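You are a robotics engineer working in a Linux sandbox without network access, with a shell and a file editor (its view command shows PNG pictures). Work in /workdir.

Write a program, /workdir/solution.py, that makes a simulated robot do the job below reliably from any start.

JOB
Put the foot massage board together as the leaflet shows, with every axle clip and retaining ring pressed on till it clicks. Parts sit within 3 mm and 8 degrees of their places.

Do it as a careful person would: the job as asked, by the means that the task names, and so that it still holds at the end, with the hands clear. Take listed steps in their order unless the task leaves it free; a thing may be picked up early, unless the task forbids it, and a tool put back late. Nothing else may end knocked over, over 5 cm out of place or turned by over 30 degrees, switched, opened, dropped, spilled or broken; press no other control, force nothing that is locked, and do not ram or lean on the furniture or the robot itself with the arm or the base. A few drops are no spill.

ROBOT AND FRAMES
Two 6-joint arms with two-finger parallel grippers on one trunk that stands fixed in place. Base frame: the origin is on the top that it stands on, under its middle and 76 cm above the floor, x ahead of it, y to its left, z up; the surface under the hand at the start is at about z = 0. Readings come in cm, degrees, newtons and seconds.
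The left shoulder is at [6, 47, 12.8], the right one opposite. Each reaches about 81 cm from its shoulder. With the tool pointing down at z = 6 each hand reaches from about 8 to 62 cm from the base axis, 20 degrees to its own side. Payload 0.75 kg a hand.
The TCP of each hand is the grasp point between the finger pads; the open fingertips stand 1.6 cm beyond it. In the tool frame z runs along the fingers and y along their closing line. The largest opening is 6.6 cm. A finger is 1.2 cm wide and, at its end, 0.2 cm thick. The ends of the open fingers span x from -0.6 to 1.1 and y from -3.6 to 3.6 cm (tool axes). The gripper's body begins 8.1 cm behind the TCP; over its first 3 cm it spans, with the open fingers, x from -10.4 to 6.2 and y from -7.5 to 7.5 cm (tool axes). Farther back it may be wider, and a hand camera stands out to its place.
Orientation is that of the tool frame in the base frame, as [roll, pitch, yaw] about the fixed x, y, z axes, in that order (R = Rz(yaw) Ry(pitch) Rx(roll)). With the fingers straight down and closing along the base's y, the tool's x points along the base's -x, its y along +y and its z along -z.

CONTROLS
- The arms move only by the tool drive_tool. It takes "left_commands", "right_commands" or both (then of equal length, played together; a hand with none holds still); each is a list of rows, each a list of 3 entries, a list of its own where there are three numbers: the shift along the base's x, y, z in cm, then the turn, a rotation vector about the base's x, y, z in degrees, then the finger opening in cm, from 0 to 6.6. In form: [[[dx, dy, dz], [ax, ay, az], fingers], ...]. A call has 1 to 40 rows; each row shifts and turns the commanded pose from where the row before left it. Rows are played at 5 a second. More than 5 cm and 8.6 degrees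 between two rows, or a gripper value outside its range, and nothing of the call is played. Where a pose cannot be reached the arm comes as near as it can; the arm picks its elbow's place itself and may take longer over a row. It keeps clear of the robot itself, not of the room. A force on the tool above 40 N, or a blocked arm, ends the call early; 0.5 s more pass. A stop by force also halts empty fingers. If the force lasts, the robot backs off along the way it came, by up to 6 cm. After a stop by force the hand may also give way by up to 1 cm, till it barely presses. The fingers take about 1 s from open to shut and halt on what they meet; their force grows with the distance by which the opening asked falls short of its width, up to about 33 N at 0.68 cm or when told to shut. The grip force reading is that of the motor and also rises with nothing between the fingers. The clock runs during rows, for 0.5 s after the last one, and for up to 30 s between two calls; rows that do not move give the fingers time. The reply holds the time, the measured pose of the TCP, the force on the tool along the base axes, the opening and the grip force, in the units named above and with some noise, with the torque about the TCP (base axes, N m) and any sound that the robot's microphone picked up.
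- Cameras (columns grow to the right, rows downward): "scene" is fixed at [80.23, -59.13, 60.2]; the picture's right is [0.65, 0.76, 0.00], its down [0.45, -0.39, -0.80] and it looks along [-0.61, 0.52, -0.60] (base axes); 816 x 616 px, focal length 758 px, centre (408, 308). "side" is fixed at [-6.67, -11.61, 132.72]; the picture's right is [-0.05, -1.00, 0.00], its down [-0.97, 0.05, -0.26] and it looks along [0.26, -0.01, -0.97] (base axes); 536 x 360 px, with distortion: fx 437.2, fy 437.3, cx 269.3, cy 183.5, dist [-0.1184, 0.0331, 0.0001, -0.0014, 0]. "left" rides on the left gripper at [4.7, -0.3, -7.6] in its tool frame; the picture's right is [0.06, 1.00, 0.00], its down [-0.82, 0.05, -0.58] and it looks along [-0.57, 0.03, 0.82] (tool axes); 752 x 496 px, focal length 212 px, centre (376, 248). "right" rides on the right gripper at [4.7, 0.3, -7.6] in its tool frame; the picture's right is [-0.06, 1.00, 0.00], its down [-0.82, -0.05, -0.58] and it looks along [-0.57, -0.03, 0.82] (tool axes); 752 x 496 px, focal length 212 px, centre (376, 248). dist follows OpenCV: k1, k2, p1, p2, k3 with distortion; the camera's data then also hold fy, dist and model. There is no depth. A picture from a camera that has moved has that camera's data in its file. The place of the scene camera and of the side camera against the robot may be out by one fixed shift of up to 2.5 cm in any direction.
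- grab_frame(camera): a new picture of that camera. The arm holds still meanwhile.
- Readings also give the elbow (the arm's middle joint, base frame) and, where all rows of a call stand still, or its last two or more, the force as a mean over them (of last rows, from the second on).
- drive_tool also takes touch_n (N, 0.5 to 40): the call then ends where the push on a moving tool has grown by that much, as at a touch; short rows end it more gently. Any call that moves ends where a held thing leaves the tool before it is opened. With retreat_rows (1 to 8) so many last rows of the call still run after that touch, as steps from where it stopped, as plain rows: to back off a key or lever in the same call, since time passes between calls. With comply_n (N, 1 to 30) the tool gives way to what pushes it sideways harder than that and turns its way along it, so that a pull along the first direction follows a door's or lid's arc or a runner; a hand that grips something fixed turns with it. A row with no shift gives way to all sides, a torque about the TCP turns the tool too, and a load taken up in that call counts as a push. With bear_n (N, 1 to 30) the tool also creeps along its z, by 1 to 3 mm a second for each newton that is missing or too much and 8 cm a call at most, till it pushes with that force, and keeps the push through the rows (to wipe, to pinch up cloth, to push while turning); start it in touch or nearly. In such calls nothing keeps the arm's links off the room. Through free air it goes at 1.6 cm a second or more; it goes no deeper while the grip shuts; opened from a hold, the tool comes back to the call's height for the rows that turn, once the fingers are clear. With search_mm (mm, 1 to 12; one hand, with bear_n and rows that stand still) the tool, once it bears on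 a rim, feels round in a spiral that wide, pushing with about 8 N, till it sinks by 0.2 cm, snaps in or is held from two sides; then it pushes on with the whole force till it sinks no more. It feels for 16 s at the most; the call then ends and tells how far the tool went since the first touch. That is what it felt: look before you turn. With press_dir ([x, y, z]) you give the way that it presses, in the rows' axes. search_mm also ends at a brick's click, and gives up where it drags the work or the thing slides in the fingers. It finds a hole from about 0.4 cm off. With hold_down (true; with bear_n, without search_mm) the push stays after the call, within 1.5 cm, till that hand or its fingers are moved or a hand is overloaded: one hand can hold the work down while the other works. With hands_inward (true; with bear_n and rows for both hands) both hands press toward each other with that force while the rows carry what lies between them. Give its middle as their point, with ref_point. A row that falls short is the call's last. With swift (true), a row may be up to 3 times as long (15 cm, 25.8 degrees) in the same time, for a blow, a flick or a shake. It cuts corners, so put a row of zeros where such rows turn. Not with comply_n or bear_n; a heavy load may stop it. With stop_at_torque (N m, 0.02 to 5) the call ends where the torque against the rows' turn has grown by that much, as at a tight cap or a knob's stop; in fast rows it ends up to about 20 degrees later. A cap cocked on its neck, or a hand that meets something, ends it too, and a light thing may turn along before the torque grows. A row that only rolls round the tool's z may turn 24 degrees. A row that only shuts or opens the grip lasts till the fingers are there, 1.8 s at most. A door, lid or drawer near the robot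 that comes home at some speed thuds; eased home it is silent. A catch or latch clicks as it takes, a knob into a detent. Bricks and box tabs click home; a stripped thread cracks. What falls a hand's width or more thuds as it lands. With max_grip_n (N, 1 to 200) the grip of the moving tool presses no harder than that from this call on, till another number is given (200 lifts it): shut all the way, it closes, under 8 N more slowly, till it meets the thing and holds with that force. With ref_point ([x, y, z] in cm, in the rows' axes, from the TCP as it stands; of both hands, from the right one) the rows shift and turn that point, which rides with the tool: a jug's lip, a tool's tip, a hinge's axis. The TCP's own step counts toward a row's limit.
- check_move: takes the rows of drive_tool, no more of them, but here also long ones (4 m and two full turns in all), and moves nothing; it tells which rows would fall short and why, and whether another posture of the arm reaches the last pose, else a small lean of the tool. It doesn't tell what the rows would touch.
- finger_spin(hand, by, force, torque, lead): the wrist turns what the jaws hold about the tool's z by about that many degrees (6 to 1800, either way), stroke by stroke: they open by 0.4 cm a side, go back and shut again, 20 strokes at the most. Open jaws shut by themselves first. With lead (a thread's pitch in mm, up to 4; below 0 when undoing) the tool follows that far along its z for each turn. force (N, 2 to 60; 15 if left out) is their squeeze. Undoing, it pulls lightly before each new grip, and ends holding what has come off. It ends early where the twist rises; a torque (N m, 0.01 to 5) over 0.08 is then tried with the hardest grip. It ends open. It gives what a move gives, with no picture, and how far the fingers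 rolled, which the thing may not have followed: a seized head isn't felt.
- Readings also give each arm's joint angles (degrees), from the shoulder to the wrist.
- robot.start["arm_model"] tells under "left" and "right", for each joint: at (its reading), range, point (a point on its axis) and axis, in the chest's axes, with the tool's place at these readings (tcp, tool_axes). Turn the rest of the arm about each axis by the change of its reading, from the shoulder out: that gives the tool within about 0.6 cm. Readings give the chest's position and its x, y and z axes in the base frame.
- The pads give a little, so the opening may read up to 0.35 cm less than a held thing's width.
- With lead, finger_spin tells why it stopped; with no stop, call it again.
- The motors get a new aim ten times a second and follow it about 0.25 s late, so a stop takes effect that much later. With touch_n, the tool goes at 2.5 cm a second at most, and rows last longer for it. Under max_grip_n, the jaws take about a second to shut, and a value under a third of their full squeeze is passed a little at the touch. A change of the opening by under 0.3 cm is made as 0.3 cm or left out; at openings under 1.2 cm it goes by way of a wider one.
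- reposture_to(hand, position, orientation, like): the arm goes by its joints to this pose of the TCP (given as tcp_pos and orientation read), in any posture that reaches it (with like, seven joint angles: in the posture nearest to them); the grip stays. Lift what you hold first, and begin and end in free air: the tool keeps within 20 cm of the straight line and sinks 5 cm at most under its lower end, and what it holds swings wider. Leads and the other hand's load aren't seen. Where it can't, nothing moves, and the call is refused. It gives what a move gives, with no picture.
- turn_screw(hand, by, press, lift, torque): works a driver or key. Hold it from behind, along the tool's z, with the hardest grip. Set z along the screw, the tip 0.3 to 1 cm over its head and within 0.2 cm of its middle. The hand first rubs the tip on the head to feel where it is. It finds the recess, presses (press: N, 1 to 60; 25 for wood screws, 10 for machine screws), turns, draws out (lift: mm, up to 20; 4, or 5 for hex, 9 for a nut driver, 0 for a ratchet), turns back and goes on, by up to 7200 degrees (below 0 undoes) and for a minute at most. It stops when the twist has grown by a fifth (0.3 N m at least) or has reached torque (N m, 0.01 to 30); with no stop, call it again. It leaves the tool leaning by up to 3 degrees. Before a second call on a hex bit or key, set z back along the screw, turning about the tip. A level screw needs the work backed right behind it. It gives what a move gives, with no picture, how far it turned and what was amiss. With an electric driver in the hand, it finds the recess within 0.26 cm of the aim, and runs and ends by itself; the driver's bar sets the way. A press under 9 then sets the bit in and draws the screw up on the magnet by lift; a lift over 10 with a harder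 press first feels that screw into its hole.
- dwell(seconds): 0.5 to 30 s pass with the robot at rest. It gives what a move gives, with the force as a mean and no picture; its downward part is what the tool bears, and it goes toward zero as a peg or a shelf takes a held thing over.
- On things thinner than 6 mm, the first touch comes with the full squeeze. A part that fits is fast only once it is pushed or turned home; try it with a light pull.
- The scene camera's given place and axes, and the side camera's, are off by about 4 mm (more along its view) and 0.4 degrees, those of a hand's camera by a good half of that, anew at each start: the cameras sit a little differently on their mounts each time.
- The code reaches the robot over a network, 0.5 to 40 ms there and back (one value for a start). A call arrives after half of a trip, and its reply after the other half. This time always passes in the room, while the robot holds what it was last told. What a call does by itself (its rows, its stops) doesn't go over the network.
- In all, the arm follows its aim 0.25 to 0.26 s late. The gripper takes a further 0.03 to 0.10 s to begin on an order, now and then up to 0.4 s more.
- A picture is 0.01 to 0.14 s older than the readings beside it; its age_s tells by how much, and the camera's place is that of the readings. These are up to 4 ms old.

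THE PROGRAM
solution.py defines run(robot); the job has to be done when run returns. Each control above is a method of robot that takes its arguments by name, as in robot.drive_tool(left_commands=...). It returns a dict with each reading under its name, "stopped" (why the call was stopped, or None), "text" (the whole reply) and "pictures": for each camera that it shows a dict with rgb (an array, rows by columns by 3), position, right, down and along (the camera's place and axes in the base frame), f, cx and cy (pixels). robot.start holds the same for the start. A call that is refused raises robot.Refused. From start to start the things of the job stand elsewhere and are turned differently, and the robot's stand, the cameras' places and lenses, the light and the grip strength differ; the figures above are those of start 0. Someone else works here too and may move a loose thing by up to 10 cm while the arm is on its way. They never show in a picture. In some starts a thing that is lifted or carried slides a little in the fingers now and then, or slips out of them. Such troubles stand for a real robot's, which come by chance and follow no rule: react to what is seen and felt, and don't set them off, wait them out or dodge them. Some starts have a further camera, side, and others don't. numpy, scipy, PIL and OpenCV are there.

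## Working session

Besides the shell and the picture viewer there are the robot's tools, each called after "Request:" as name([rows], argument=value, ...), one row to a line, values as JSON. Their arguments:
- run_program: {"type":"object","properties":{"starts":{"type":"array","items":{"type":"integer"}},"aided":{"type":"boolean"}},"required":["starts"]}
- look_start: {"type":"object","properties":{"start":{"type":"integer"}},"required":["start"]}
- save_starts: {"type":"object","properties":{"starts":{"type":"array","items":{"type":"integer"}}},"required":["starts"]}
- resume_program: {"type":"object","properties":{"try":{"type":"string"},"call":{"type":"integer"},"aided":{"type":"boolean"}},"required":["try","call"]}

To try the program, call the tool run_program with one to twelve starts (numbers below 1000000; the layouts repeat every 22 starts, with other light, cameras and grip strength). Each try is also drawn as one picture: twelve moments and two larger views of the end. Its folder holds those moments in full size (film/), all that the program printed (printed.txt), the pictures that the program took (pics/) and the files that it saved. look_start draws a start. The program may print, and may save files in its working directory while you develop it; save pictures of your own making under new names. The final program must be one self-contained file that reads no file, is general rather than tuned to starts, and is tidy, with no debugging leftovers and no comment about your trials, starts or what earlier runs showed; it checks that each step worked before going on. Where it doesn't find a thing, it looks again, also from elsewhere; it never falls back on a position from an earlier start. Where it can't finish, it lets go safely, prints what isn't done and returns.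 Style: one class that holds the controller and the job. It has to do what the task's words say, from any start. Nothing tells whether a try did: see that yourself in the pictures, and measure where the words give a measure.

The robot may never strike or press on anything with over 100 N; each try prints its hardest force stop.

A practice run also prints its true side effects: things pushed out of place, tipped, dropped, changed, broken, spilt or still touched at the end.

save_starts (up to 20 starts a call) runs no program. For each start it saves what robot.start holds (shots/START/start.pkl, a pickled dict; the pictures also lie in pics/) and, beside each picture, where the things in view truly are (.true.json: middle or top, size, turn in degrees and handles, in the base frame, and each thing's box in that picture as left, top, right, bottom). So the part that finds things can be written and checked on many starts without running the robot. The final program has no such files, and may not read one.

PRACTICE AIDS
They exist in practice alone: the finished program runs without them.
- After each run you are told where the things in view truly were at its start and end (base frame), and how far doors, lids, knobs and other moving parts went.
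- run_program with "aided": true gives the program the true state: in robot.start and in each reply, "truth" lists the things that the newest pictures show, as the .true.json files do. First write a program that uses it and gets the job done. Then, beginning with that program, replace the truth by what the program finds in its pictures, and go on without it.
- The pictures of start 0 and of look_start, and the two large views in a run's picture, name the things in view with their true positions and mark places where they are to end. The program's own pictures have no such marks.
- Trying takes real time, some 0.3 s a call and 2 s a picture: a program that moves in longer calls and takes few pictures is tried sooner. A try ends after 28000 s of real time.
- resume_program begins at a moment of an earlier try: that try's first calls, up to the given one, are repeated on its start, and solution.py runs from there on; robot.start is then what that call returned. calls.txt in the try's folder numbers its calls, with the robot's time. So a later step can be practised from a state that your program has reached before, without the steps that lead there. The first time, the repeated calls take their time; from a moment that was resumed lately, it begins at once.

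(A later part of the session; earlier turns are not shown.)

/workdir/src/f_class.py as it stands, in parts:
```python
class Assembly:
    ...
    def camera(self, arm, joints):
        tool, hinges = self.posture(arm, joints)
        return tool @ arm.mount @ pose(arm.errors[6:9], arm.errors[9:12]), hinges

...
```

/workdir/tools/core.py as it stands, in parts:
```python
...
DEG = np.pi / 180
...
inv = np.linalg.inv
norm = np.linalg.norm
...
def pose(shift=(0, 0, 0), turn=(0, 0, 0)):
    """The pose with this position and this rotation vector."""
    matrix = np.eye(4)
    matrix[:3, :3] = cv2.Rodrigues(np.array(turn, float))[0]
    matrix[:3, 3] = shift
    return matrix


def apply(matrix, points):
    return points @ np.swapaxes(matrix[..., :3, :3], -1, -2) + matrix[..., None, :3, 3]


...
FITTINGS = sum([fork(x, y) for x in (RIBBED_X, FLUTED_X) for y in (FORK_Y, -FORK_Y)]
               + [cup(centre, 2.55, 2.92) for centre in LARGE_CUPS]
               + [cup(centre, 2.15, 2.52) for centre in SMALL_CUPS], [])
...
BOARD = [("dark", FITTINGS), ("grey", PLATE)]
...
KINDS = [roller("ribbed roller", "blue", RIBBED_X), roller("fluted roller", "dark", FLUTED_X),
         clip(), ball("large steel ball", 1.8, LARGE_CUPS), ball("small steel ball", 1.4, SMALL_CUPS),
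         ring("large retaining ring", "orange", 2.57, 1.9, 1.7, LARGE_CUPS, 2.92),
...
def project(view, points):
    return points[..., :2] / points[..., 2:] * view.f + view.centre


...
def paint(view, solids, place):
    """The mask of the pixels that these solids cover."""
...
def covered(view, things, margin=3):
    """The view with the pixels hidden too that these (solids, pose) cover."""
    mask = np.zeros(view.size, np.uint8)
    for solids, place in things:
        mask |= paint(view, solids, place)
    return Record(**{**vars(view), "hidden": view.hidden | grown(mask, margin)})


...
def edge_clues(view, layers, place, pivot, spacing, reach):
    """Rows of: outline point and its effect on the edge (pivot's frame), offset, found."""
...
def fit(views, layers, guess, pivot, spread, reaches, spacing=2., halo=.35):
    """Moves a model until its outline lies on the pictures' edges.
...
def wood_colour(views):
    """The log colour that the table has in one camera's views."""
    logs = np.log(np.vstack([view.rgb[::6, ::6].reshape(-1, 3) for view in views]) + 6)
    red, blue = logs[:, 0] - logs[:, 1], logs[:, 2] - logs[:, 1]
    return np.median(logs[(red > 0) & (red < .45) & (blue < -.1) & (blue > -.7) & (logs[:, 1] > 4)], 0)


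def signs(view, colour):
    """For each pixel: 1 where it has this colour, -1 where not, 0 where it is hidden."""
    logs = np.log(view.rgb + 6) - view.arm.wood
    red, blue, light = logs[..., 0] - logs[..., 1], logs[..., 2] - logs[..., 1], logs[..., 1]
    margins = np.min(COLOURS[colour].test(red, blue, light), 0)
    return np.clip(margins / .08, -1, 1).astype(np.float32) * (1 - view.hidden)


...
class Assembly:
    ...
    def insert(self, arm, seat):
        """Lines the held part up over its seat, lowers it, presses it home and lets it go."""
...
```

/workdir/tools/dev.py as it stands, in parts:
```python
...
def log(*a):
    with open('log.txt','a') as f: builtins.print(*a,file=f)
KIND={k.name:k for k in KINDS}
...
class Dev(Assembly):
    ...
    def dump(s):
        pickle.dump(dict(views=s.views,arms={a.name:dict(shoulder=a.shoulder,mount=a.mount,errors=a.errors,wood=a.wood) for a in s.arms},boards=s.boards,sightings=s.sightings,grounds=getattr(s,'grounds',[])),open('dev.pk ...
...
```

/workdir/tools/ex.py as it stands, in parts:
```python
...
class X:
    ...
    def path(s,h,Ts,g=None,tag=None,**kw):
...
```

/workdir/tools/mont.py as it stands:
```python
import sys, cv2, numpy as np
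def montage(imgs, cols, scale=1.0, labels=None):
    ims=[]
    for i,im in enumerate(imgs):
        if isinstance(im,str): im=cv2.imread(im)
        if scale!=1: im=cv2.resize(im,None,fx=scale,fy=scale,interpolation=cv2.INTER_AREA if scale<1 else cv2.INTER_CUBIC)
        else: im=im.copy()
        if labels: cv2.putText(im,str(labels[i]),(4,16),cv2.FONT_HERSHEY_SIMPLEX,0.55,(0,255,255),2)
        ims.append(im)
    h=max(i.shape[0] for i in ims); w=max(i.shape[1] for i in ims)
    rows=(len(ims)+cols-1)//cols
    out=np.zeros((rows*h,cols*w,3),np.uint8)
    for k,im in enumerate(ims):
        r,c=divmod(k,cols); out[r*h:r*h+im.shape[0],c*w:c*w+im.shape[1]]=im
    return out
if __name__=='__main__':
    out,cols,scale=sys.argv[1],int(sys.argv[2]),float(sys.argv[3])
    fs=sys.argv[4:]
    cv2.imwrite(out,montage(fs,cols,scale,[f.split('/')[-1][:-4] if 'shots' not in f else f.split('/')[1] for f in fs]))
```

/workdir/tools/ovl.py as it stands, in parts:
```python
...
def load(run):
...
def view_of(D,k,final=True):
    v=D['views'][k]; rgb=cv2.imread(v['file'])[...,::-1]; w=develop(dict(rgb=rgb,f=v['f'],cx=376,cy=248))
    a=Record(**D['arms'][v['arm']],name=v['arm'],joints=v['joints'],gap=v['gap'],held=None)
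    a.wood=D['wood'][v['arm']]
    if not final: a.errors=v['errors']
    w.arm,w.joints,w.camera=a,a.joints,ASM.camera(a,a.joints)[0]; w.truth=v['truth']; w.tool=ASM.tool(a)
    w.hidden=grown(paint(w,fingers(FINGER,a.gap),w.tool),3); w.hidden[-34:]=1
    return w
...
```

View /workdir/runs/034_start1039/pics/408_right.png

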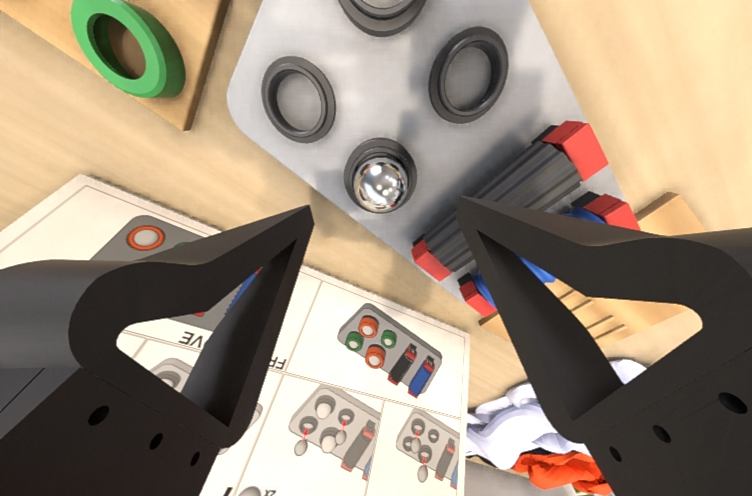

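View /workdir/runs/034_start1039/film.png

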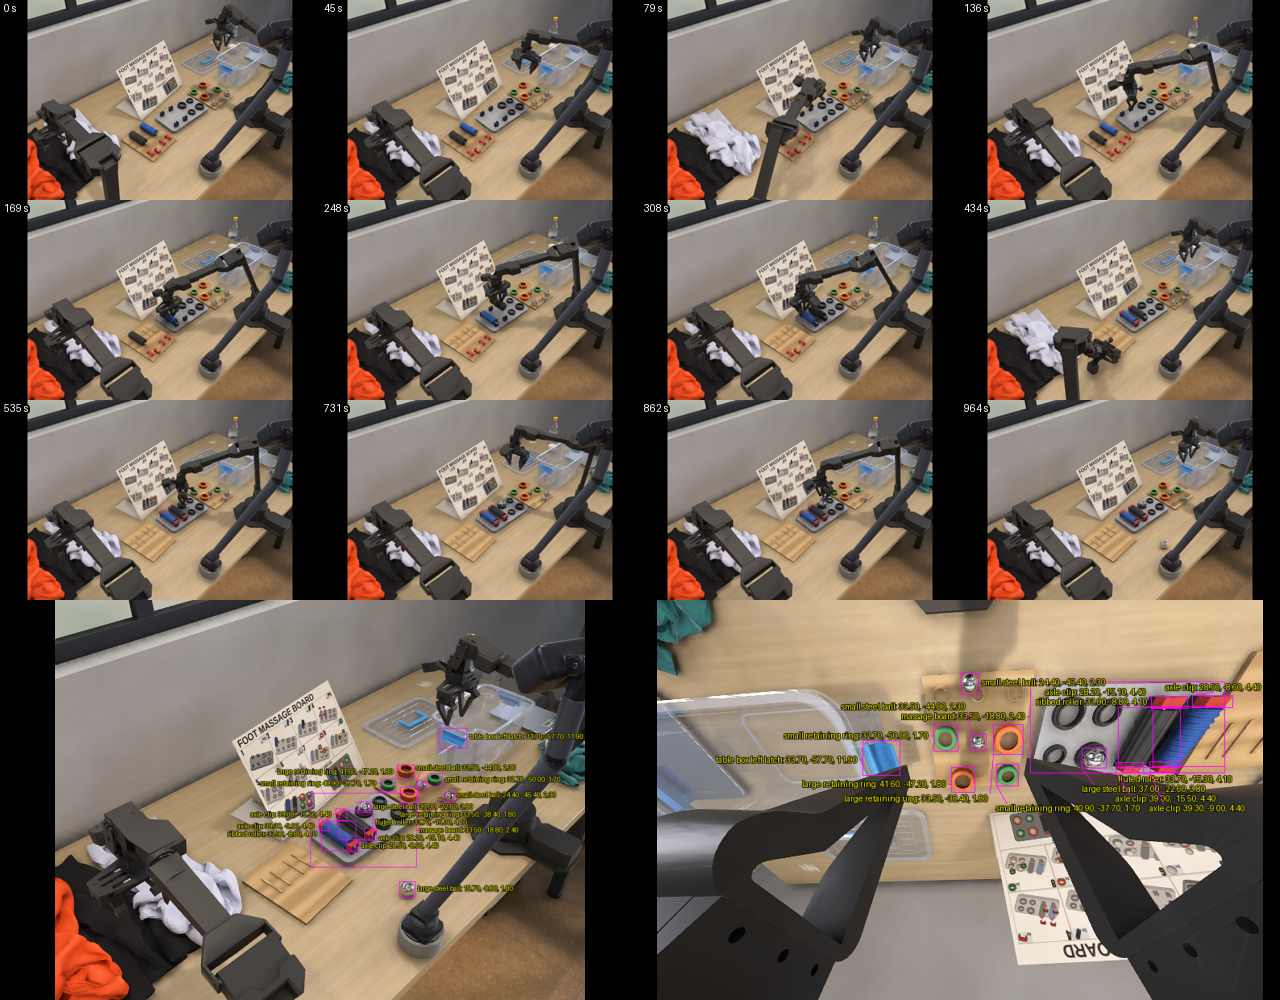

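```bash
cd /workdir && cat src/c_vision.py && cat /tmp/h1.py && cat tools/dev.py
```

```text
# ---------------------------------------------------------------- outlines in pictures

def project(view, points):
    return points[..., :2] / points[..., 2:] * view.f + view.centre


def sample(image, pixels):
    pixels = pixels.astype(np.float32)
    return cv2.remap(image, pixels[..., 0], pixels[..., 1], cv2.INTER_LINEAR,
                     borderMode=cv2.BORDER_REPLICATE)


def grown(mask, radius):
    size = 2 * int(round(radius)) + 1
    return cv2.dilate(mask, cv2.getStructuringElement(cv2.MORPH_ELLIPSE, (size, size)))


def contour(view, points):
    """The corners that outline a convex body in the camera's frame, cut off at the lens."""
    front = points[:, 2] > 1
    if not front.any():
        return None
    if not front.all():
        a, b = points[front][:, None], points[~front][None]
        cuts = a + (b - a) * (a[..., 2:] - 1) / (a[..., 2:] - b[..., 2:])
        points = np.vstack([points[front], cuts.reshape(-1, 3)])
    order = cv2.convexHull(project(view, points).astype(np.float32), returnPoints=False)
    return points[order[:, 0]]


def silhouette(view, solids, place):
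    """Each body's contour and rims; solids may depend on where they are seen from."""
    matrix = inv(view.camera) @ place
    solids = solids(inv(matrix)[:3, 3]) if callable(solids) else solids
    bodies = ([contour(view, points) for points in body] for body in placed(solids, matrix))
    return [body if all(rim is not None for rim in body) else body[:1]
            for body in bodies if body[0] is not None]


def paint(view, solids, place):
    """The mask of the pixels that these solids cover."""
    mask = np.zeros(view.size, np.uint8)
    for body in silhouette(view, solids, place):
        shapes = [cv2.fillConvexPoly(np.zeros_like(mask), np.round(project(view, ring) * 8)
                                     .astype(np.int32), 1, cv2.LINE_8, 3) for ring in body]
        mask |= shapes[0] & ~np.bitwise_and.reduce(shapes[1:]) if body[1:] else shapes[0]
    return mask


def covered(view, things, margin=3):
    """The view with the pixels hidden too that these (solids, pose) cover."""
    mask = np.zeros(view.size, np.uint8)
    for solids, place in things:
        mask |= paint(view, solids, place)
    return Record(**{**vars(view), "hidden": view.hidden | grown(mask, margin)})


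def unmasked(view):
    """The view with nothing hidden but its lowest rows, which show the gripper's body."""
    hidden = np.zeros(view.size, np.uint8)
    hidden[-34:] = 1
    return Record(**{**vars(view), "hidden": hidden})


def polygon(view, corners):
    """Pixel corners, side lengths and outward side normals of a contour."""
    start = project(view, corners)
    side = np.roll(start, -1, 0) - start
    length = norm(side, axis=1) + 1e-9
    return start, length, np.c_[side[:, 1], -side[:, 0]] / length[:, None]


def outside(polygons, pixels):
    """Signed pixel distance from a silhouette, capped at 5."""
    distance = np.full(len(pixels), 5.)
    for body in polygons:
        corners = body[0][0]
        near = ((pixels > corners.min(0) - 5) & (pixels < corners.max(0) + 5)).all(1)
        beyond = [(pixels[near] @ normal.T - (normal * start).sum(1)).max(1)
                  for start, _, normal in body]
        own = np.maximum(beyond[0], -np.max(beyond[1:], 0)) if body[1:] else beyond[0]
        distance[near] = np.minimum(distance[near], own)
    return distance


def outline(view, solids, place, spacing):
    """Points along the visible outline (camera frame) and its outward normals there."""
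    bodies = silhouette(view, solids, place)
    polygons = [[polygon(view, ring) for ring in body] for body in bodies]
    points, normals = [np.zeros((0, 3))], [np.zeros((0, 2))]
    for body, shapes in zip(bodies, polygons):
        for number, (ring, (_, length, normal)) in enumerate(zip(body, shapes)):
            ends = np.r_[0, np.cumsum(length)]
            stops = np.arange(spacing / 2, ends[-1], spacing)
            side = np.searchsorted(ends, stops) - 1
            a, b, share = ring[side], np.roll(ring, -1, 0)[side], (stops - ends[side]) / length[side]
            share = share * a[:, 2] / (share * a[:, 2] + (1 - share) * b[:, 2])
            points.append(a + share[:, None] * (b - a))
            normals.append(-normal[side] if number else normal[side])
    points, normals = np.vstack(points), np.vstack(normals)
    pixels = project(view, points)
    keep = ((pixels > 4) & (pixels < np.array(view.size[::-1]) - 5)).all(1)
    for along in (-3, 0, 3):
        column, row = np.round(pixels[keep] + along * normals[keep]).astype(int).T
        keep[keep] = view.hidden[row, column] == 0
    points, normals, pixels = points[keep], normals[keep], pixels[keep]
    on, out, under = outside(polygons, np.vstack(
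        [pixels + along * normals for along in (0, 2.5, -1.5)])).reshape(3, -1)
    keep = (abs(on) < .05) & (out > 1.8) & (under < -.3)
    return points[keep], normals[keep]


def edge_offsets(view, colour, pixels, normals, reach):
    """How far along each normal the colour's edge lies, and whether there is one."""
    steps = np.arange(-reach - 1.5, reach + 1.6, .5)
    profile = sample(view.rgb, pixels[:, None] + steps[:, None] * normals[:, None])
    profile = np.log(profile + 6) @ COLOURS[colour].tone
    wide, narrow = profile[:, :-6] - profile[:, 6:], profile[:, 2:-4] - profile[:, 4:-2]
    steps = steps[3:-3]
    best = np.argmax((wide + narrow) * (1 - .5 * (steps / (reach + .5)) ** 2), 1)
    found = wide[np.arange(len(best)), best] > COLOURS[colour].contrast
    across = steps[best][:, None] + np.linspace(-1.75, 1.75, 8)
    rgb = sample(view.rgb, pixels[:, None] + across[..., None] * normals[:, None])
    rgb = rgb - rgb[:, -1:]
    inner = (rgb * rgb[:, :1]).sum(2) / ((rgb[:, :1] ** 2).sum(2) + 1e-6)
    return steps[best] - 2 + .5 * np.clip(inner, 0, 1).sum(1), found


def edge_clues(view, layers, place, pivot, spacing, reach):
    """Rows of: outline point and its effect on the edge (pivot's frame), offset, found."""
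    into, rows = inv(pivot) @ view.camera, [np.zeros((0, 8))]
    for number, (colour, solids) in enumerate(layers):
        if number:
            view = covered(view, [(layers[number - 1][1], place)], 1)
        points, normals = outline(view, solids, place, spacing)
        if len(points):
            push = np.c_[normals, -(normals * points[:, :2]).sum(1) / points[:, 2]]
            rows.append(np.column_stack([
                apply(into, points), (push * view.f / points[:, 2:]) @ into[:3, :3].T,
                *edge_offsets(view, colour, project(view, points), normals, reach)]))
    return np.vstack(rows)


def fit(views, layers, guess, pivot, spread, reaches, spacing=2., halo=.35):
    """Moves a model until its outline lies on the pictures' edges.

    layers: (colour, solids) from front to back. guess: the model's pose in the base frame.
    It may shift along and turn about the axes of pivot by about spread, and its outline may
    look wider or narrower all round by about halo pixels. The score is the share that fits.
    """
    place, change, prior = guess, np.zeros(6), np.diag(np.r_[spread, halo] ** -2.)
    for reach in reaches:
        clues = np.vstack([edge_clues(view, layers, place, pivot, spacing, reach) for view in views])
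        points, push, offset, _ = np.hsplit(clues[clues[:, 7] > 0], (3, 6, 7))
        if len(points) < 10:
            return Record(pose=guess, score=0., edges=0)
        slope = np.c_[push, np.cross(points - change[:3], push), np.ones(len(push))]
        offset, step = offset[:, 0], np.zeros(7)
        for rounds in range(2, 8):
            weight = 1 / (1 + ((offset - slope @ step) / max(.4, reach / rounds)) ** 2)
            weighted = slope.T * weight / EDGE_NOISE ** 2
            step = np.linalg.solve(weighted @ slope + prior,
                                   weighted @ offset - prior @ np.r_[change, 0])
        change[:3] += step[:3]
        change[3:] = between(np.eye(4), pose(turn=step[3:6]) @ pose(turn=change[3:]))[3:]
        place = pivot @ pose(change[:3], change[3:]) @ inv(pivot) @ guess
    edges = int((abs(offset - slope @ step) < .8).sum())
    known = weighted @ slope
    known = known[:6, :6] - np.outer(known[6, :6], known[6, :6]) / (known[6, 6] + prior[6, 6])
    return Record(pose=place, change=change, score=edges / len(clues), edges=edges, information=known)


import sys; sys.path.insert(0,'/workdir/tools')
from ovl import *
D=load('028_start1001'); kind=KIND['axle clip']; g0=D['views'][57]['held'][1]
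ims=[]
for n in (281,284,290,295,324,327,332,336):
    D['views'].append(dict(D['views'][57],file='/workdir/runs/027_start1001/pics/%03d_left.png'%n))
    w=view_of(D,len(D['views'])-1,False); view=unmasked(w)
    def fitted(grip, spread, reaches):
        jaws = np.array([(-9, -1, -9), (9, 1, 9)]) * (1, 2.97 / 2 + PAD_GIVE, 1) + grip[1, 3] * Y
        looks = [[points.clip(*jaws) for points in body] for body in placed(kind.looks, grip)]
        found = fit([view], [(kind.colour, looks)], view.tool, view.tool @ pose(grip[:3, 3]), spread * np.repeat([1, DEG], 3), reaches, halo=.1)
        return found.score, inv(view.tool) @ found.pose @ grip
    s,ga=fitted(g0,(.15, .05, .2, .5, .5, .5), (10, 7, 4, 3, 2, 2)); f,gf=fitted(g0,(.4, .05, .4, 2, 12, 2), (16, 12, 8, 5, 3, 2, 2))
    print(n,'anch %.2f'%s,between(g0,ga)*np.repeat([1,1/DEG],3),'free %.2f'%f,between(g0,gf)*np.repeat([1,1/DEG],3))
    im,k,o=zoom(w,(w.tool@g0)[:3,3],2,400); wire(im,w,kind.looks,w.tool@ga,(0,255,0),k,o); wire(im,w,kind.looks,w.tool@gf,(255,255,0),k,o); ims.append(im)
cv2.imwrite('view/a.png',np.vstack([np.hstack(ims[:4]),np.hstack(ims[4:])]))
print(g0)
"""instrumentation for practice runs"""
LIMIT=14
DROPS=0
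import sys, pickle, time, numpy as np, copy, builtins, os, traceback
import core
from core import *
np.set_printoptions(suppress=True,linewidth=200,precision=2)
def log(*a):
    with open('log.txt','a') as f: builtins.print(*a,file=f)
KIND={k.name:k for k in KINDS}
IDS={id(k):k.name for k in KINDS}; IDS.update({id(q):(k.name,i) for k in KINDS for i,q in enumerate(k.seats)})
class Spy:
    def __init__(s,r,n=0): s.r=r; s.start=r.start; s.Refused=r.Refused; s.n=n; s.truth=r.start.get('truth'); s.last=r.start; s.pic=None; s.time=0
    def __getattr__(s,name):
        f=getattr(s.r,name)
        def call(**k):
            out=f(**k); s.n+=1
            if name=='grab_frame': s.truth=out.get('truth'); s.pic=out['pictures'][k['camera']]
            else: s.last=out; s.time=out.get('time',s.time)
            lines=[l for l in out['text'].split('\n') if not l.startswith(('time','left_','right_','chest','left joints','right joints','truth','stops so far'))]
            if name=='drive_tool':
                a='left' if 'left_commands' in k else 'right'; R=k[a+'_commands']
                with open('trace.txt','a') as t: builtins.print(s.n,a[0],'rows',len(R),'sum',np.sum([r[0] for r in R],0),np.sum([r[1] for r in R],0),'%.1f'%R[-1][2],'pos',out[a+'_tcp_pos'],'F',out[a+'_contact_force'],'q',out[a+'_joint angles'],'gap',out[a+'_finger_gap'],file=t)
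            if name=='grab_frame': lines=[l for l in lines if 'heard' in l]
            if lines: log('   [call %d]'%s.n,' | '.join(lines)[:300])
            return out
        return call
def true_pose(t): return pose(t['centre'],t['yaw']*DEG*Z)
_fit=core.fit
FITS=[]
def spyfit(views,layers,*a,**k):
    f=_fit(views,layers,*a,**k); FITS.append(f); del FITS[:-20]; return f
core.fit=spyfit
def fs(f): return '%.2f n%d'%(f.score,f.edges)+(' %s %s'%(f.change[:3],f.change[3:]/DEG) if f.edges else '')
class Dev(Assembly):
    def __init__(s,robot):
        super().__init__(Spy(robot)); s.views=[]; s.tag=None
    def photograph(s,arm):
        v=super().photograph(arm); v.k=len(s.views); v.truth=s.robot.truth
        s.views.append(dict(n=s.robot.n,arm=arm.name,joints=v.joints,gap=arm.gap,truth=s.robot.truth,camera=v.camera,errors=arm.errors.copy(),tool=s.tool(arm),f=v.f,held=arm.held and (arm.held.kind.name,arm.held.grip.copy()),
            board=s.board if s.boards else None,mounted=[(k.name,[q is n for q in k.seats].index(True)) for k,n in s.mounted],loose=[(p.kind.name,p.pose) for p in s.loose],tag=s.tag))
        return v
    def rel(s,kind,seat):
        T=s.robot.truth or []
        b=[t for t in T if t['name']=='massage board']; c=[t for t in T if t['name']==kind.name]
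        if not b or not c: return ''
        B=pose((*b[0]['centre'][:2],0),b[0]['yaw']*DEG*Z); t=min(c,key=lambda t:norm((B@seat)[:3,3]-t['centre']))
        return 'TRUE %s yaw %.0f tilt %s'%(apply(inv(B),np.array(t['centre']))[0]-seat[:3,3],(t['yaw']-b[0]['yaw']+90)%180-90,t['tilt'])
    def err(s,tool,board,held):
        T=s.robot.truth or []; kind=held.kind
        b=[t for t in T if t['name']=='massage board']; c=[t for t in T if t['name']==kind.name]
        if not b or not c: return ''
        B=pose((*b[0]['centre'][:2],0),b[0]['yaw']*DEG*Z); E=inv(board)@tool; est=(E@held.grip)[:3,3]
        d=min((apply(inv(B),np.array(t['centre']))[0]-est for t in c),key=norm)
        return ' ERR %s %s'%(kind.colour,E[:3,:3].T@d)
    def see_board(s,v,search=False):
        m=s.misfit; n=len(s.boards); r=super().see_board(v,search)
        if (not r and s.tag not in('sweep','pick')) or len(s.boards)!=n or s.misfit-m>9 or False: log('  v%d board'%v.k,r,fs(FITS[-1])[:10],'epochs',len(s.boards),'dmisfit %.1f'%(s.misfit-m),s.boards[-1]*(1,1,1/DEG) if len(s.boards)!=n else '')
        return r
    def find_mount(s,a,V): super().find_mount(a,V); log('mount',a.name,fs(FITS[-1]))
    def sweep(s,a,x): s.tag='sweep'; return super().sweep(a,x)
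    def study_board(s,a): s.tag='study'; r=super().study_board(a); log('errors',a.name,a.errors[:6]/DEG,a.errors[6:9],a.errors[9:]/DEG); return r
    def take_stock(s,V):
        super().take_stock(V); log('stock',len(s.loose),'missing',sum(map(s.missing,KINDS)),'call',s.robot.n,'sightings',len(s.sightings),'epochs',len(s.boards))
        for p in s.loose: log('    %.2f'%p.score,p.kind.name,p.pose[:3,3],'up',p.pose[2,:3])
        s.grounds=getattr(s,'grounds',[])+[s.ground.astype(np.float16)]
    def see_held(s,v):
        k=v.arm.held.kind
        try: super().see_held(v)
        finally: log('  v%d held'%v.k,fs(FITS[-2])+' far %.2f'%FITS[-1].score+(' SLID '+fs(FITS[-1]) if FITS[-1].score>FITS[-2].score+.14 else '') if k.colour!='steel' else '','gap',v.arm.gap,(s.rel(k,s.seat)+s.err(v.tool,v.board,v.arm.held)) if s.tag=='insert' else '')
        if s.tag=='insert': s.lastboard=v.board
    def see_seated(s,v,k,seat): r=super().see_seated(v,k,seat); log('  v%d seated'%v.k,r,fs(FITS[-1]) if k.colour!='steel' else 'glint %d'%(signs(v,'glint')[paint(v,k.looks,getattr(v,'board',s.board)@seat)>0]>0).sum(),s.rel(k,seat)); return r
    def pick(s,p):
        s.tag='pick'; log(' pick',p.arm.name,p.part.pose[:3,3],'cost %.2f lean %.0f w%.1f'%(p.cost,np.arccos(-p.tool[2,2].clip(-1,1))/DEG,p.part.kind.widths[p.grasp]),'call',s.robot.n); super().pick(p)
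    def lay_down(s,a,p): P=p.place; s.tag='lay'; log(' lay',P[:3,3],'up',P[2,:3],'call',s.robot.n); super().lay_down(a,p)
    def insert(s,a,seat):
        s.tag='insert'; s.seat=seat; T=s.board@seat@inv(a.held.grip); log(' insert',a.name,'lean %.0f'%(np.arccos(-T[2,2].clip(-1,1))/DEG),'call',s.robot.n); super().insert(a,seat); s.tag='done'
    def set_aside(s,a): s.tag='aside'; log(' !! set_aside call',s.robot.n); super().set_aside(a)
    def press_home(s,k,seat): s.tag='home'; log(' press_home call',s.robot.n); return super().press_home(k,seat)
    def settle(s,arm,goal,w):
        n=s.robot.n; e0=between(s.tool(arm),goal)[:3]; super().settle(arm,goal,w); e=between(s.tool(arm),goal)
        if s.robot.n-n>7: log('  settle',s.robot.n-n,e0,e[:3],e[3:]/DEG)
    def nudge(s,arm,goal,onward=(0,0,0)):
        super().nudge(arm,goal,onward); s.trace.append(np.r_[(s.tool(arm)-moved(goal,onward))[:3,3],arm.force[2]])
    trace=[]
    def lower(s,arm,goal,way=Z):
        s.trace=[]; r=super().lower(arm,goal,way); t=np.array(s.trace).reshape(-1,4); log('  lower left %.2f'%r,'side',np.round(norm(t[:,:2],axis=1)*10,1),'push',np.round(t[:,3]).astype(int)); return r
    def command(s,arm,aims,rest):
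        super().command(arm,aims,rest)
        if getattr(s,'pressing',None) is not None: s.pressing.append(np.r_[s.tool(arm)[:3,3],s.robot.last[arm.name+'_contact_force']])
    def press(s,arm,h):
        if s.robot.truth and arm.held and arm.held.kind.colour=='red' and not s.clicked:
            s.robot.grab_frame(camera=arm.name); s.views.append(dict(s.views[-1],tag='extra')); log('  bottom',s.rel(arm.held.kind,s.seat),s.err(s.tool(arm),s.lastboard,arm.held))
        s.pressing=[]; P=s.tool(arm)[:3,3]
        try: super().press(arm,h)
        finally:
            t=np.array(s.pressing).reshape(-1,6); s.pressing=None
            if len(t): log('  press',np.round(t[:,5]).astype(int),'moved',t[-2:,:3][0]-P,'F',t[-2:,3:][0])
    def drive(s,arm,path,rest=1):
        if DROPS and arm.held and len(path)>9 and s.tag in('insert','lay'):
            if not hasattr(s,'dice'):
                s.dice=np.random.default_rng(int(os.getcwd().split('start')[-1])); s.when=set(s.dice.choice(14,DROPS,replace=False).tolist())
            if len(s.mounted) in s.when:
                s.when.discard(len(s.mounted)); k=int(s.dice.integers(1,len(path)-1)); super().drive(arm,path[:k],0)
                arm.opening=min(6.6,arm.gap+.6); Assembly.command(s,arm,[],3); arm.opening=0; log(' !! TEST DROP',arm.held.kind.name,s.tool(arm)[:3,3],'call',s.robot.n); path=path[k:]
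        super().drive(arm,path,rest)
    def recover(s):
        log(' !! SETBACK',str(sys.exc_info()[1])[:90] if sys.exc_info()[0] is InterruptedError else 'Error '+traceback.format_exc(),'call',s.robot.n); s.total=getattr(s,'total',0)+1
        if s.total>LIMIT: raise SystemError('dev limit')
        super().recover()
    def persist(s,step,*a,**kw):
        if a:
            k=a[0]; n=sum(q is k for q,_ in s.mounted); log('##',k.name,n,'t=%.0f'%s.robot.time); s.checkpoint('%d_%d'%([q is k for q in KINDS].index(True),n))
        return super().persist(step,*a,**kw)
    def go_on(s):
        steps=[(k,q) for k in KINDS for q in k.seats]; reason=None
        for k,q in steps[len(s.mounted):]:
            reason=reason or s.persist(s.advance,k,q)
            if not reason: s.mounted.append((k,q))
        s.refasten(); s.persist(s.withdraw); log('reason',reason,'loosened',s.loosened)
    def dump(s):
        pickle.dump(dict(views=s.views,arms={a.name:dict(shoulder=a.shoulder,mount=a.mount,errors=a.errors,wood=a.wood) for a in s.arms},boards=s.boards,sightings=s.sightings,grounds=getattr(s,'grounds',[])),open('dev.pkl','wb'))
    def checkpoint(s,name):
        class P(pickle.Pickler):
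            def persistent_id(p,o): return IDS.get(id(o))
        import gzip
        with gzip.open(f'ck_{name}.pkl','wb',1) as f: P(f).dump((s.robot.n,{k:v for k,v in vars(s).items() if k not in('robot','views','grounds')}))
        log('   ck',name,'call',s.robot.n)
    @classmethod
    def resume(c,robot,path):
        import gzip
        class U(pickle.Unpickler):
            def persistent_load(u,n): return KIND[n] if isinstance(n,str) else KIND[n[0]].seats[n[1]]
        n,state=U(gzip.open(path,'rb')).load(); s=c.__new__(c); vars(s).update(state); s.robot=Spy(robot or Record(start={},Refused=None),n); s.views=[]; return s
def run(robot):
    d=Dev(robot)
    try: d.run()
    except SystemError: log('dev limit')
    except Exception: log(traceback.format_exc()); raise
    finally: d.dump(); log('END calls',d.robot.n,'mounted',len(d.mounted),'cpu %.0f'%time.process_time())
```

```bash
cd /workdir && cat src/d_search.py && cat tools/ovl.py && grep -n "glint" src/*.py
```

```text
# ---------------------------------------------------------------- searching pictures

def camera_pose(picture):
    axes = np.array([picture[name] for name in ("right", "down", "along")]).T
    return pose(picture["position"], Rotation.from_matrix(axes).as_rotvec())


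def develop(picture):
    return Record(rgb=picture["rgb"].astype(np.float32), size=picture["rgb"].shape[:2],
                  f=picture["f"], centre=np.array([picture["cx"], picture["cy"]]) - .5)


def wood_colour(views):
    """The log colour that the table has in one camera's views."""
    logs = np.log(np.vstack([view.rgb[::6, ::6].reshape(-1, 3) for view in views]) + 6)
    red, blue = logs[:, 0] - logs[:, 1], logs[:, 2] - logs[:, 1]
    return np.median(logs[(red > 0) & (red < .45) & (blue < -.1) & (blue > -.7) & (logs[:, 1] > 4)], 0)


def signs(view, colour):
    """For each pixel: 1 where it has this colour, -1 where not, 0 where it is hidden."""
    logs = np.log(view.rgb + 6) - view.arm.wood
    red, blue, light = logs[..., 0] - logs[..., 1], logs[..., 2] - logs[..., 1], logs[..., 1]
    margins = np.min(COLOURS[colour].test(red, blue, light), 0)
    return np.clip(margins / .08, -1, 1).astype(np.float32) * (1 - view.hidden)


def look_up(view, image, points):
    """The image's values in the directions of a grid of points; 0 outside of the view."""
    points = apply(inv(view.camera), points)
    pixels = np.clip(project(view, np.maximum(points, (-np.inf, -np.inf, .1))), -9, 9999)
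    shown = (pixels > 0).all(-1) & (pixels < view.size[::-1]).all(-1) & (points[..., 2] > 1)
    return sample(image, pixels) * shown


def grid(step, height=0.):
    """The middles of square cells all over the table, at this height."""
    x, y = MAP_CORNER[:, None, None] + (np.indices(np.round(MAP_EXTENT / step).astype(int)) + .5) * step
    return np.dstack([x, y, np.full_like(x, height)])


def nearness(view, points):
    """How much a view counts for these points."""
    return (20 / norm(points - view.camera[:3, 3], axis=-1)) ** 6


def mosaic(views, images, points, blur=0):
    """The views' signs merged over a grid of points, from -1 to 1."""
    votes = np.array([look_up(view, image, points) * nearness(view, points)
                      for view, image in zip(views, images)], np.float32)
    total, weight = (cv2.GaussianBlur(part.sum(0), (0, 0), blur + .1) for part in (votes, abs(votes)))
    return total / (weight + 1e-3)


def plan_view(view, centre, half, cell):
    """A made-up view from the same lens straight down at a level square around centre."""
    side = 2 * int(half / cell) + 1
    plan = Record(camera=pose(view.camera[:3, 3], np.pi * X), size=(side, side), centre=0,
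                  f=(view.camera[2, 3] - centre[2]) / cell)
    plan.centre = side // 2 - project(plan, apply(inv(plan.camera), centre)[0])
    row, column = (np.indices(plan.size) - side // 2) * cell
    plan.points = centre + np.dstack([column, -row, 0 * row])
    return plan


def match(views, layers, poses, centre, radius, reach, cell, band):
    """Slides each pose's silhouette over the table; gives (score, pose), the best first."""
    scores = [0] * len(poses)
    for view in views:
        wide, tight = (plan_view(view, centre, half, cell) for half in (radius + reach, radius))
        for colour, solids in layers:
            image = look_up(view, signs(view, colour), wide.points)
            for number, guess in enumerate(poses):
                inside = paint(tight, solids, guess)
                around = grown(inside, band / cell) - inside
                pattern = np.float32(inside / max(inside.sum(), 1) - around / max(around.sum(), 1))
                scores[number] += cv2.matchTemplate(image, pattern, cv2.TM_CCORR)
    matches = []
    for score, guess in zip(scores, poses):
        row, column = np.array(np.unravel_index(score.argmax(), score.shape)) - len(score) // 2
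        matches.append((score.max() / (2 * len(layers) * len(views)),
                        moved(guess, np.array([column, -row, 0]) * cell)))
    return sorted(matches, key=lambda pair: -pair[0])


def blobs(views, kind, floor):
    """Places where the views agree on a patch of the part's colour and size, the best first."""
    points = grid(.4, kind.rests[0][2, 3] + floor)
    image = mosaic(views, [signs(view, kind.colour) for view in views], points)
    distance = norm(np.indices((37, 37)) - 18, axis=0) * .4
    core, rim = distance < kind.core, abs(distance - kind.radius - .6) < .4
    score = cv2.filter2D(image, -1, np.float32(core / core.sum() - rim / rim.sum())) / 2
    peaks = (score > .25) & (score == grown(score, 5))
    return points[peaks][np.argsort(-score[peaks])]


def best_views(views, point, count):
    """The nearest views that show all that is around a point."""
    def worth(view):
        shown = look_up(view, np.float32(1 - view.hidden), point + lathe([(2, 0)], sides=8)[None])
        return shown.mean() ** 4 * nearness(view, point)

    ranked = sorted(views, key=worth, reverse=True)[:count]
    return [view for view in ranked if worth(view) >= worth(ranked[0]) / 20]


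def refit(views, kind, guess, shift, tilt):
    """A resting part's pose from its outline; it may be off by about shift cm and tilt degrees."""
    turn = [1e-4] * 3 if kind.colour == "steel" else np.array([tilt, tilt, 10]) * DEG
    scale = views[0].f / norm(views[0].camera[:3, 3] - guess[:3, 3])
    return fit(views, [(kind.colour, kind.looks)], guess, pose(guess[:3, 3]),
               np.r_[shift, shift, .04 + .02 * tilt, turn], np.geomspace(max(3, 1.5 * shift * scale), 2, 5))


def identify(views, kind, point, floors, tilt):
    """The pose of a part near this point that suits the views best, with its score.

    Upside down, a part has nearly the same outline as upright, so that has to win clearly.
    """
    views = best_views(views, point, 3)
    poses = [pose((*point[:2], floor), yaw * DEG * Z) @ rest for floor in floors
             for rest, yaws in zip(kind.rests, kind.yaws) for yaw in yaws]
    finds = []
    for overlap, guess in match(views, [(kind.colour, kind.looks)], poses, point,
                                kind.radius + 2.5, 1.5, .12, .45)[:4]:
        found, odds = refit(views, kind, guess, .3, tilt), .78 if guess[2, 2] < -.5 else 1
        finds.append(Record(kind=kind, pose=found.pose, score=found.score * overlap * odds, tilt=tilt))
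    return max(finds, key=lambda part: part.score)


import sys,pickle,glob; sys.path.insert(0,'/workdir/tools')
from dev import *
from mont import montage
ASM=Assembly.__new__(Assembly)
def load(run):
    D=pickle.load(open(f'/workdir/runs/{run}/dev.pkl','rb'))
    fs=[f for f in sorted(glob.glob(f'/workdir/runs/{run}/pics/*.png')) if '/000_' not in f]
    fs.sort(key=lambda f:int(f.split('/')[-1].split('_')[0]))
    for v,f in zip(D['views'],fs): v['file']=f
    D['wood']={n:D['arms'][n]['wood'] if D['arms'][n].get('wood') is not None else wood_colour([Record(rgb=cv2.imread(v['file'])[...,::-1].astype(np.float32)) for v in [v for v in D['views'] if v['arm']==n][:13]]) for n in('left','right') if any(v['arm']==n for v in D['views'])}
    for a in D['arms'].values(): a.pop('wood',None); a['errors']=np.r_[a['errors'],0,0][:14]
    for v in D['views']: v['errors']=np.r_[v['errors'],0,0][:14]
    return D
def view_of(D,k,final=True):
    v=D['views'][k]; rgb=cv2.imread(v['file'])[...,::-1]; w=develop(dict(rgb=rgb,f=v['f'],cx=376,cy=248))
    a=Record(**D['arms'][v['arm']],name=v['arm'],joints=v['joints'],gap=v['gap'],held=None)
    a.wood=D['wood'][v['arm']]
    if not final: a.errors=v['errors']
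    w.arm,w.joints,w.camera=a,a.joints,ASM.camera(a,a.joints)[0]; w.truth=v['truth']; w.tool=ASM.tool(a)
    w.hidden=grown(paint(w,fingers(FINGER,a.gap),w.tool),3); w.hidden[-34:]=1
    return w
def canvas(w,gamma=.8): return np.ascontiguousarray((255*(w.rgb/255)**gamma).astype(np.uint8)[...,::-1])
def wire(im,w,solids,T,col=(0,255,0),k=1,o=(0,0)):
    for body in silhouette(w,solids,T):
        for ring in body: cv2.polylines(im,[np.round(((project(w,ring)-o+.5)*k-.5)*8).astype(np.int32)],True,col,1,cv2.LINE_AA,3)
    return im
def zoom(w,P,half,size=360,gamma=.8):
    c=project(w,apply(inv(w.camera),np.array(P,float))[0]); d=norm(w.camera[:3,3]-P); r=max(8,int(half*w.f/d*1.15)); o=np.round(c).astype(int)-r
    im=cv2.copyMakeBorder(canvas(w,gamma),400,400,400,400,cv2.BORDER_CONSTANT)[o[1]+400:o[1]+400+2*r,o[0]+400:o[0]+400+2*r]
    return cv2.resize(im,(size,size),interpolation=cv2.INTER_CUBIC),size/(2*r),o
src/b_shapes.py:161:    glint=Record(test=lambda r, b, g: [g - .3, b - r - .14]),
src/f_class.py:480:            return (signs(view, "glint")[paint(view, kind.looks, place) > 0] > 0).sum() >= 3
```

```bash
cd /workdir && cat > /tmp/g1.py <<'E'
import sys; sys.path.insert(0,'/workdir/tools')
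from ovl import *
import glob
# table brightness of every run's cameras
out=[]
for run in sorted(glob.glob('runs/03[3-4]_*'))+sorted(glob.glob('runs/027_*')):
    r=[]
    for a in ('left','right'):
        fs=sorted([f for f in glob.glob(run+'/pics/*_%s.png'%a) if '/000_' not in f],key=lambda f:int(f.split('/')[-1].split('_')[0]))[:9]
        if not fs: continue
        w=wood_colour([Record(rgb=cv2.imread(f)[...,::-1].astype(np.float32)) for f in fs]); r.append(np.round(np.exp(w)-6).astype(int).tolist())
    print(run,r)
im=cv2.imread('runs/034_start1039/pics/408_right.png')[...,::-1]
p=im[160:210,355:405].reshape(-1,3); print(p[np.argsort(-p[:,1].astype(int))[[0,5,10,20,50,100,200]]]); print('plate',im[90,300],im[80,390],im[70,470])
E
python3 /tmp/g1.py; ls runs | tail -80 | tr '\n' ' '
```

```text
runs/033_start1012 [[153, 133, 106], [146, 131, 105]]
runs/033_start1013 [[169, 141, 106], [154, 131, 104]]
runs/033_start1014 [[174, 155, 119], [190, 163, 123]]
runs/033_start1015 [[162, 135, 102], [153, 129, 100]]
runs/033_start1016 [[139, 122, 98], [124, 117, 96]]
runs/033_start1017 [[166, 154, 124], [174, 148, 113]]
runs/033_start1018 [[172, 153, 119], [153, 141, 111]]
runs/033_start1019 [[154, 135, 107], [147, 125, 97]]
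runs/033_start1020 [[180, 154, 120], [166, 148, 115]]
runs/033_start1021 [[171, 144, 116], [172, 154, 123]]
runs/033_start1023 [[180, 160, 135], [168, 149, 121]]
runs/033_start1029 [[158, 134, 101], [149, 126, 95]]
runs/034_start1034 [[184, 157, 123], [171, 150, 117]]
runs/034_start1035 [[151, 132, 101], [147, 127, 96]]
runs/034_start1036 [[135, 119, 94], [142, 122, 96]]
runs/034_start1038 [[158, 135, 105], [196, 164, 122]]
runs/034_start1039 [[210, 174, 135], [232, 195, 149]]
runs/034_start1040 [[162, 148, 114], [175, 148, 111]]
runs/034_start1041 [[179, 165, 132], [184, 164, 127]]
runs/034_start1042 [[212, 176, 137], [179, 166, 141]]
runs/034_start1043 [[147, 128, 100], [167, 143, 108]]
runs/034_start1044 [[155, 134, 102], [149, 131, 102]]
runs/034_start1045 [[164, 145, 117], [161, 143, 112]]
runs/027_start1000 [[202, 166, 124], [196, 162, 125]]
runs/027_start1001 [[178, 153, 118], [146, 126, 98]]
runs/027_start1002 [[164, 143, 112], [154, 142, 112]]
runs/027_start1003 [[150, 136, 108], [153, 137, 105]]
runs/027_start1004 [[182, 161, 128], [181, 160, 126]]
runs/027_start1005 [[167, 138, 103], [150, 127, 97]]
runs/027_start1006 [[156, 135, 106], [162, 141, 109]]
runs/027_start1007 [[99, 95, 81], [145, 120, 92]]
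runs/027_start1008 [[165, 146, 115], [168, 144, 112]]
runs/027_start1009 [[158, 139, 105], [161, 140, 105]]
runs/027_start1010 [[162, 135, 99], [176, 156, 118]]
runs/027_start1011 [[164, 134, 99], [152, 130, 99]]
[[254 255 255]
 [255 255 252]
 [254 255 255]
 [255 255 255]
 [255 255 255]
 [255 255 255]
 [255 255 254]]
plate [168 161 155] [214 207 200] [124 120 118]
023_start10 023_start11 023_start12 023_start20 023_start21 023_start3 023_start4 023_start6 024_start110 024_start112 024_start115 024_start119 024_start123 024_start125 024_start126 024_start127 024_start128 024_start3 025_start130 025_start131 025_start133 025_start135 025_start139 025_start140 025_start143 025_start144 026_start221 026_start224 026_start226 026_start227 026_start228 026_start230 026_start231 026_start232 026_start234 026_start239 026_start240 026_start241 027_start1000 027_start1001 027_start1002 027_start1003 027_start1004 027_start1005 027_start1006 027_start1007 027_start1008 027_start1009 027_start1010 027_start1011 028_start1001 028_start1006 028_start1007 029_start1007 030_start1007 031_start1007 032_start1007 033_start1012 033_start1013 033_start1014 033_start1015 033_start1016 033_start1017 033_start1018 033_start1019 033_start1020 033_start1021 033_start1023 033_start1029 034_start1034 034_start1035 034_start1036 034_start1038 034_start1039 034_start1040 034_start1041 034_start1042 034_start1043 034_start1044 034_start1045 
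```

```bash
cd /workdir && cat > /tmp/g2.py <<'E'
import sys; sys.path.insert(0,'/workdir/tools')
from ovl import *
import glob, os
from multiprocessing import Pool
def feats(w,B,kind,seat):
    ball=paint(w,kind.solids,B@seat)
    if ball.sum()<100 or (ball&(1-w.hidden)).sum()<.8*ball.sum(): return None
    c=project(w,apply(inv(w.camera),(B@seat)[:3,3])[0])
    if not(40<c[0]<712 and 40<c[1]<420): return None
    v=Record(**{**vars(w),'hidden':w.hidden|(1-ball)})
    cl=edge_clues(v,[('dark',FITTINGS)],B,B,1.,2)
    share=((cl[:,7]>0)&(abs(cl[:,6])<1.)).mean() if len(cl) else -1
    share2=((cl[:,7]>0)).mean() if len(cl) else -1
    look=paint(w,kind.looks,B@seat)>0
    g=w.rgb[...,1]
    old=(signs(w,'glint')[look]>0).sum()
    top=np.sort(g[look])[-4]
    cupm=paint(w,FITTINGS,B); core=(cv2.erode(cupm,np.ones((3,3),np.uint8))&cv2.erode(ball,np.ones((3,3),np.uint8)))>0
    light=(signs(w,'dark')[core]<0).mean()
    return [len(cl),share,share2,old,top,np.exp(w.arm.wood[1])-6,light,norm(w.camera[:3,3]-(B@seat)[:3,3])]
def one(run):
    out=[]
    try: D=load(run)
    except Exception as e: return out
    for k,v in enumerate(D['views']):
        if v.get('tag') not in('done','study') or v['held'] or not v['truth'] or v['board'] is None or 'file' not in v: continue
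        if len(v['mounted'])>10: continue
        b=[t for t in v['truth'] if t['name']=='massage board']
        if not b: continue
        TB=pose((*b[0]['centre'][:2],0),b[0]['yaw']*DEG*Z)
        w=view_of(D,k,False)
        parts=[(KIND[n].solids,v['board']@KIND[n].seats[i]) for n,i in v['mounted']]
        seen=covered(w,parts)
        f=fit([seen],BOARD,v['board'],w.camera,[.3]*3+[.6*DEG]*3,(6,4,2,2),3.)
        B=f.pose if f.score>.5 and f.edges>60 else v['board']
        for name in('large steel ball','small steel ball'):
            kind=KIND[name]
            for i,seat in enumerate(kind.seats):
                full=any(t['name']==name and norm((TB@seat)[:3,3]-t['centre'])<.5 for t in v['truth'])
                if (name,i) in v['mounted']: continue
                r=feats(seen,B,kind,seat)
                if r: out.append((run,k,name,i,full,v['tag'],f.score>.5,r))
    return out
runs=[r.split('/')[1] for r in sorted(glob.glob('runs/02[4-6]_*')+glob.glob('runs/033_*')) if os.path.exists(r+'/dev.pkl')]
with Pool(4) as p: R=sum(p.map(one,runs),[])
pickle.dump(R,open('/tmp/g2.pkl','wb'))
for full in(True,False):
  for tag in('done','study'):
    A=np.array([r[7] for r in R if r[4]==full and r[5]==tag])
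    if len(A): print(full,tag,len(A)); print(np.percentile(A,[0,1,5,50,95,99,100],axis=0))
E
nproc; time python3 /tmp/g2.py
```

```text
2
True done 160
[[ 86.     0.     0.19  32.   215.   117.     0.46  14.11]
 [ 86.     0.     0.23  41.54 219.59 117.     0.48  14.15]
 [ 88.     0.02   0.29  53.9  232.95 124.95   0.56  14.31]
 [121.     0.14   0.56 126.5  255.   149.     0.77  14.72]
 [140.1    0.32   0.82 260.25 255.   172.15   0.94  15.34]
 [142.     0.36   0.88 305.1  255.   179.     1.    15.56]
 [146.     0.41   0.91 317.   255.   179.     1.    15.69]]
False done 339
[[ 55.     0.4    0.59   0.    56.   115.     0.    12.09]
 [ 60.76   0.5    0.67   0.    70.66 117.     0.    12.77]
 [ 74.     0.6    0.76   0.    89.9  125.     0.    14.79]
 [151.     0.98   1.     0.   153.   149.     0.    18.24]
 [329.3    1.     1.     0.   210.1  176.     0.03  26.11]
 [453.64   1.     1.     2.   223.24 181.48   0.07  27.48]
 [491.     1.     1.    26.   233.   193.     0.1   27.79]]
False study 1514
[[  0.    -1.    -1.     0.    52.   115.      nan  13.91]
 [  0.    -1.    -1.     0.    75.13 115.      nan  14.96]
 [ 30.     0.57   0.6    0.    90.   124.      nan  16.29]
 [ 87.     1.     1.     0.   135.   151.      nan  22.24]
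 [192.35   1.     1.     0.   197.35 175.      nan  30.64]
 [268.35   1.     1.     3.   223.61 193.      nan  34.33]
 [346.     1.     1.    79.   255.   193.      nan  36.16]]/tmp/g2.py:19: RuntimeWarning: Mean of empty slice.
  light=(signs(w,'dark')[core]<0).mean()
numpy/_core/_methods.py:144: RuntimeWarning: invalid value encountered in scalar divide
  ret = ret.dtype.type(ret / rcount)
/tmp/g2.py:19: RuntimeWarning: Mean of empty slice.
  light=(signs(w,'dark')[core]<0).mean()
numpy/_core/_methods.py:144: RuntimeWarning: invalid value encountered in scalar divide
  ret = ret.dtype.type(ret / rcount)
/tmp/g2.py:19: RuntimeWarning: Mean of empty slice.
  light=(signs(w,'dark')[core]<0).mean()
numpy/_core/_methods.py:144: RuntimeWarning: invalid value encountered in scalar divide
  ret = ret.dtype.type(ret / rcount)
/tmp/g2.py:19: RuntimeWarning: Mean of empty slice.
  light=(signs(w,'dark')[core]<0).mean()
numpy/_core/_methods.py:144: RuntimeWarning: invalid value encountered in scalar divide
  ret = ret.dtype.type(ret / rcount)

real	1m5.604s
user	1m50.551s
sys	0m11.227s
```

```bash
cd /workdir && cat > /tmp/g3.py <<'E'
import sys; sys.path.insert(0,'/workdir/tools')
from ovl import *
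import glob
D=load('033_start1012'); w0=view_of(D,2); print(w0.hidden.mean())
def wc(ims,mask):
    logs=np.log(np.vstack([im[mask==0][::37] for im in ims])+6)
    red, blue = logs[:, 0] - logs[:, 1], logs[:, 2] - logs[:, 1]
    s=(red > 0) & (red < .45) & (blue < -.1) & (blue > -.7) & (logs[:, 1] > 4)
    return np.median(logs[s], 0), s.mean()
for run in sorted(glob.glob('runs/02[4-7]_*')+glob.glob('runs/03[34]_*')):
    for a in ('left','right'):
        fs=sorted([f for f in glob.glob(run+'/pics/*_%s.png'%a) if '/000_' not in f],key=lambda f:int(f.split('/')[-1].split('_')[0]))[:9]
        if not fs: continue
        ims=[cv2.imread(f)[...,::-1].astype(np.float32) for f in fs]
        w=wood_colour([Record(rgb=i) for i in ims]); n,s=wc(ims,w0.hidden)
        if abs(w-n).max()>.03 or s<.3: print(run,a,np.round(np.exp(w)-6),np.round(np.exp(n)-6),'%.2f'%s)
fs=sorted([f for f in glob.glob('runs/027_start1007/pics/*_left.png') if '/000_' not in f],key=lambda f:int(f.split('/')[-1].split('_')[0]))[:9]
ims=[cv2.resize(cv2.imread(f),(376,248),interpolation=cv2.INTER_AREA) for f in fs]
cv2.imwrite('view/a.png',np.vstack([np.hstack(ims[i:i+3]) for i in(0,3,6)]))
E
python3 /tmp/g3.py
```

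```text
0.4003517501715855
runs/027_start1007 left [99. 95. 81.] [99. 95. 82.] 0.14
```

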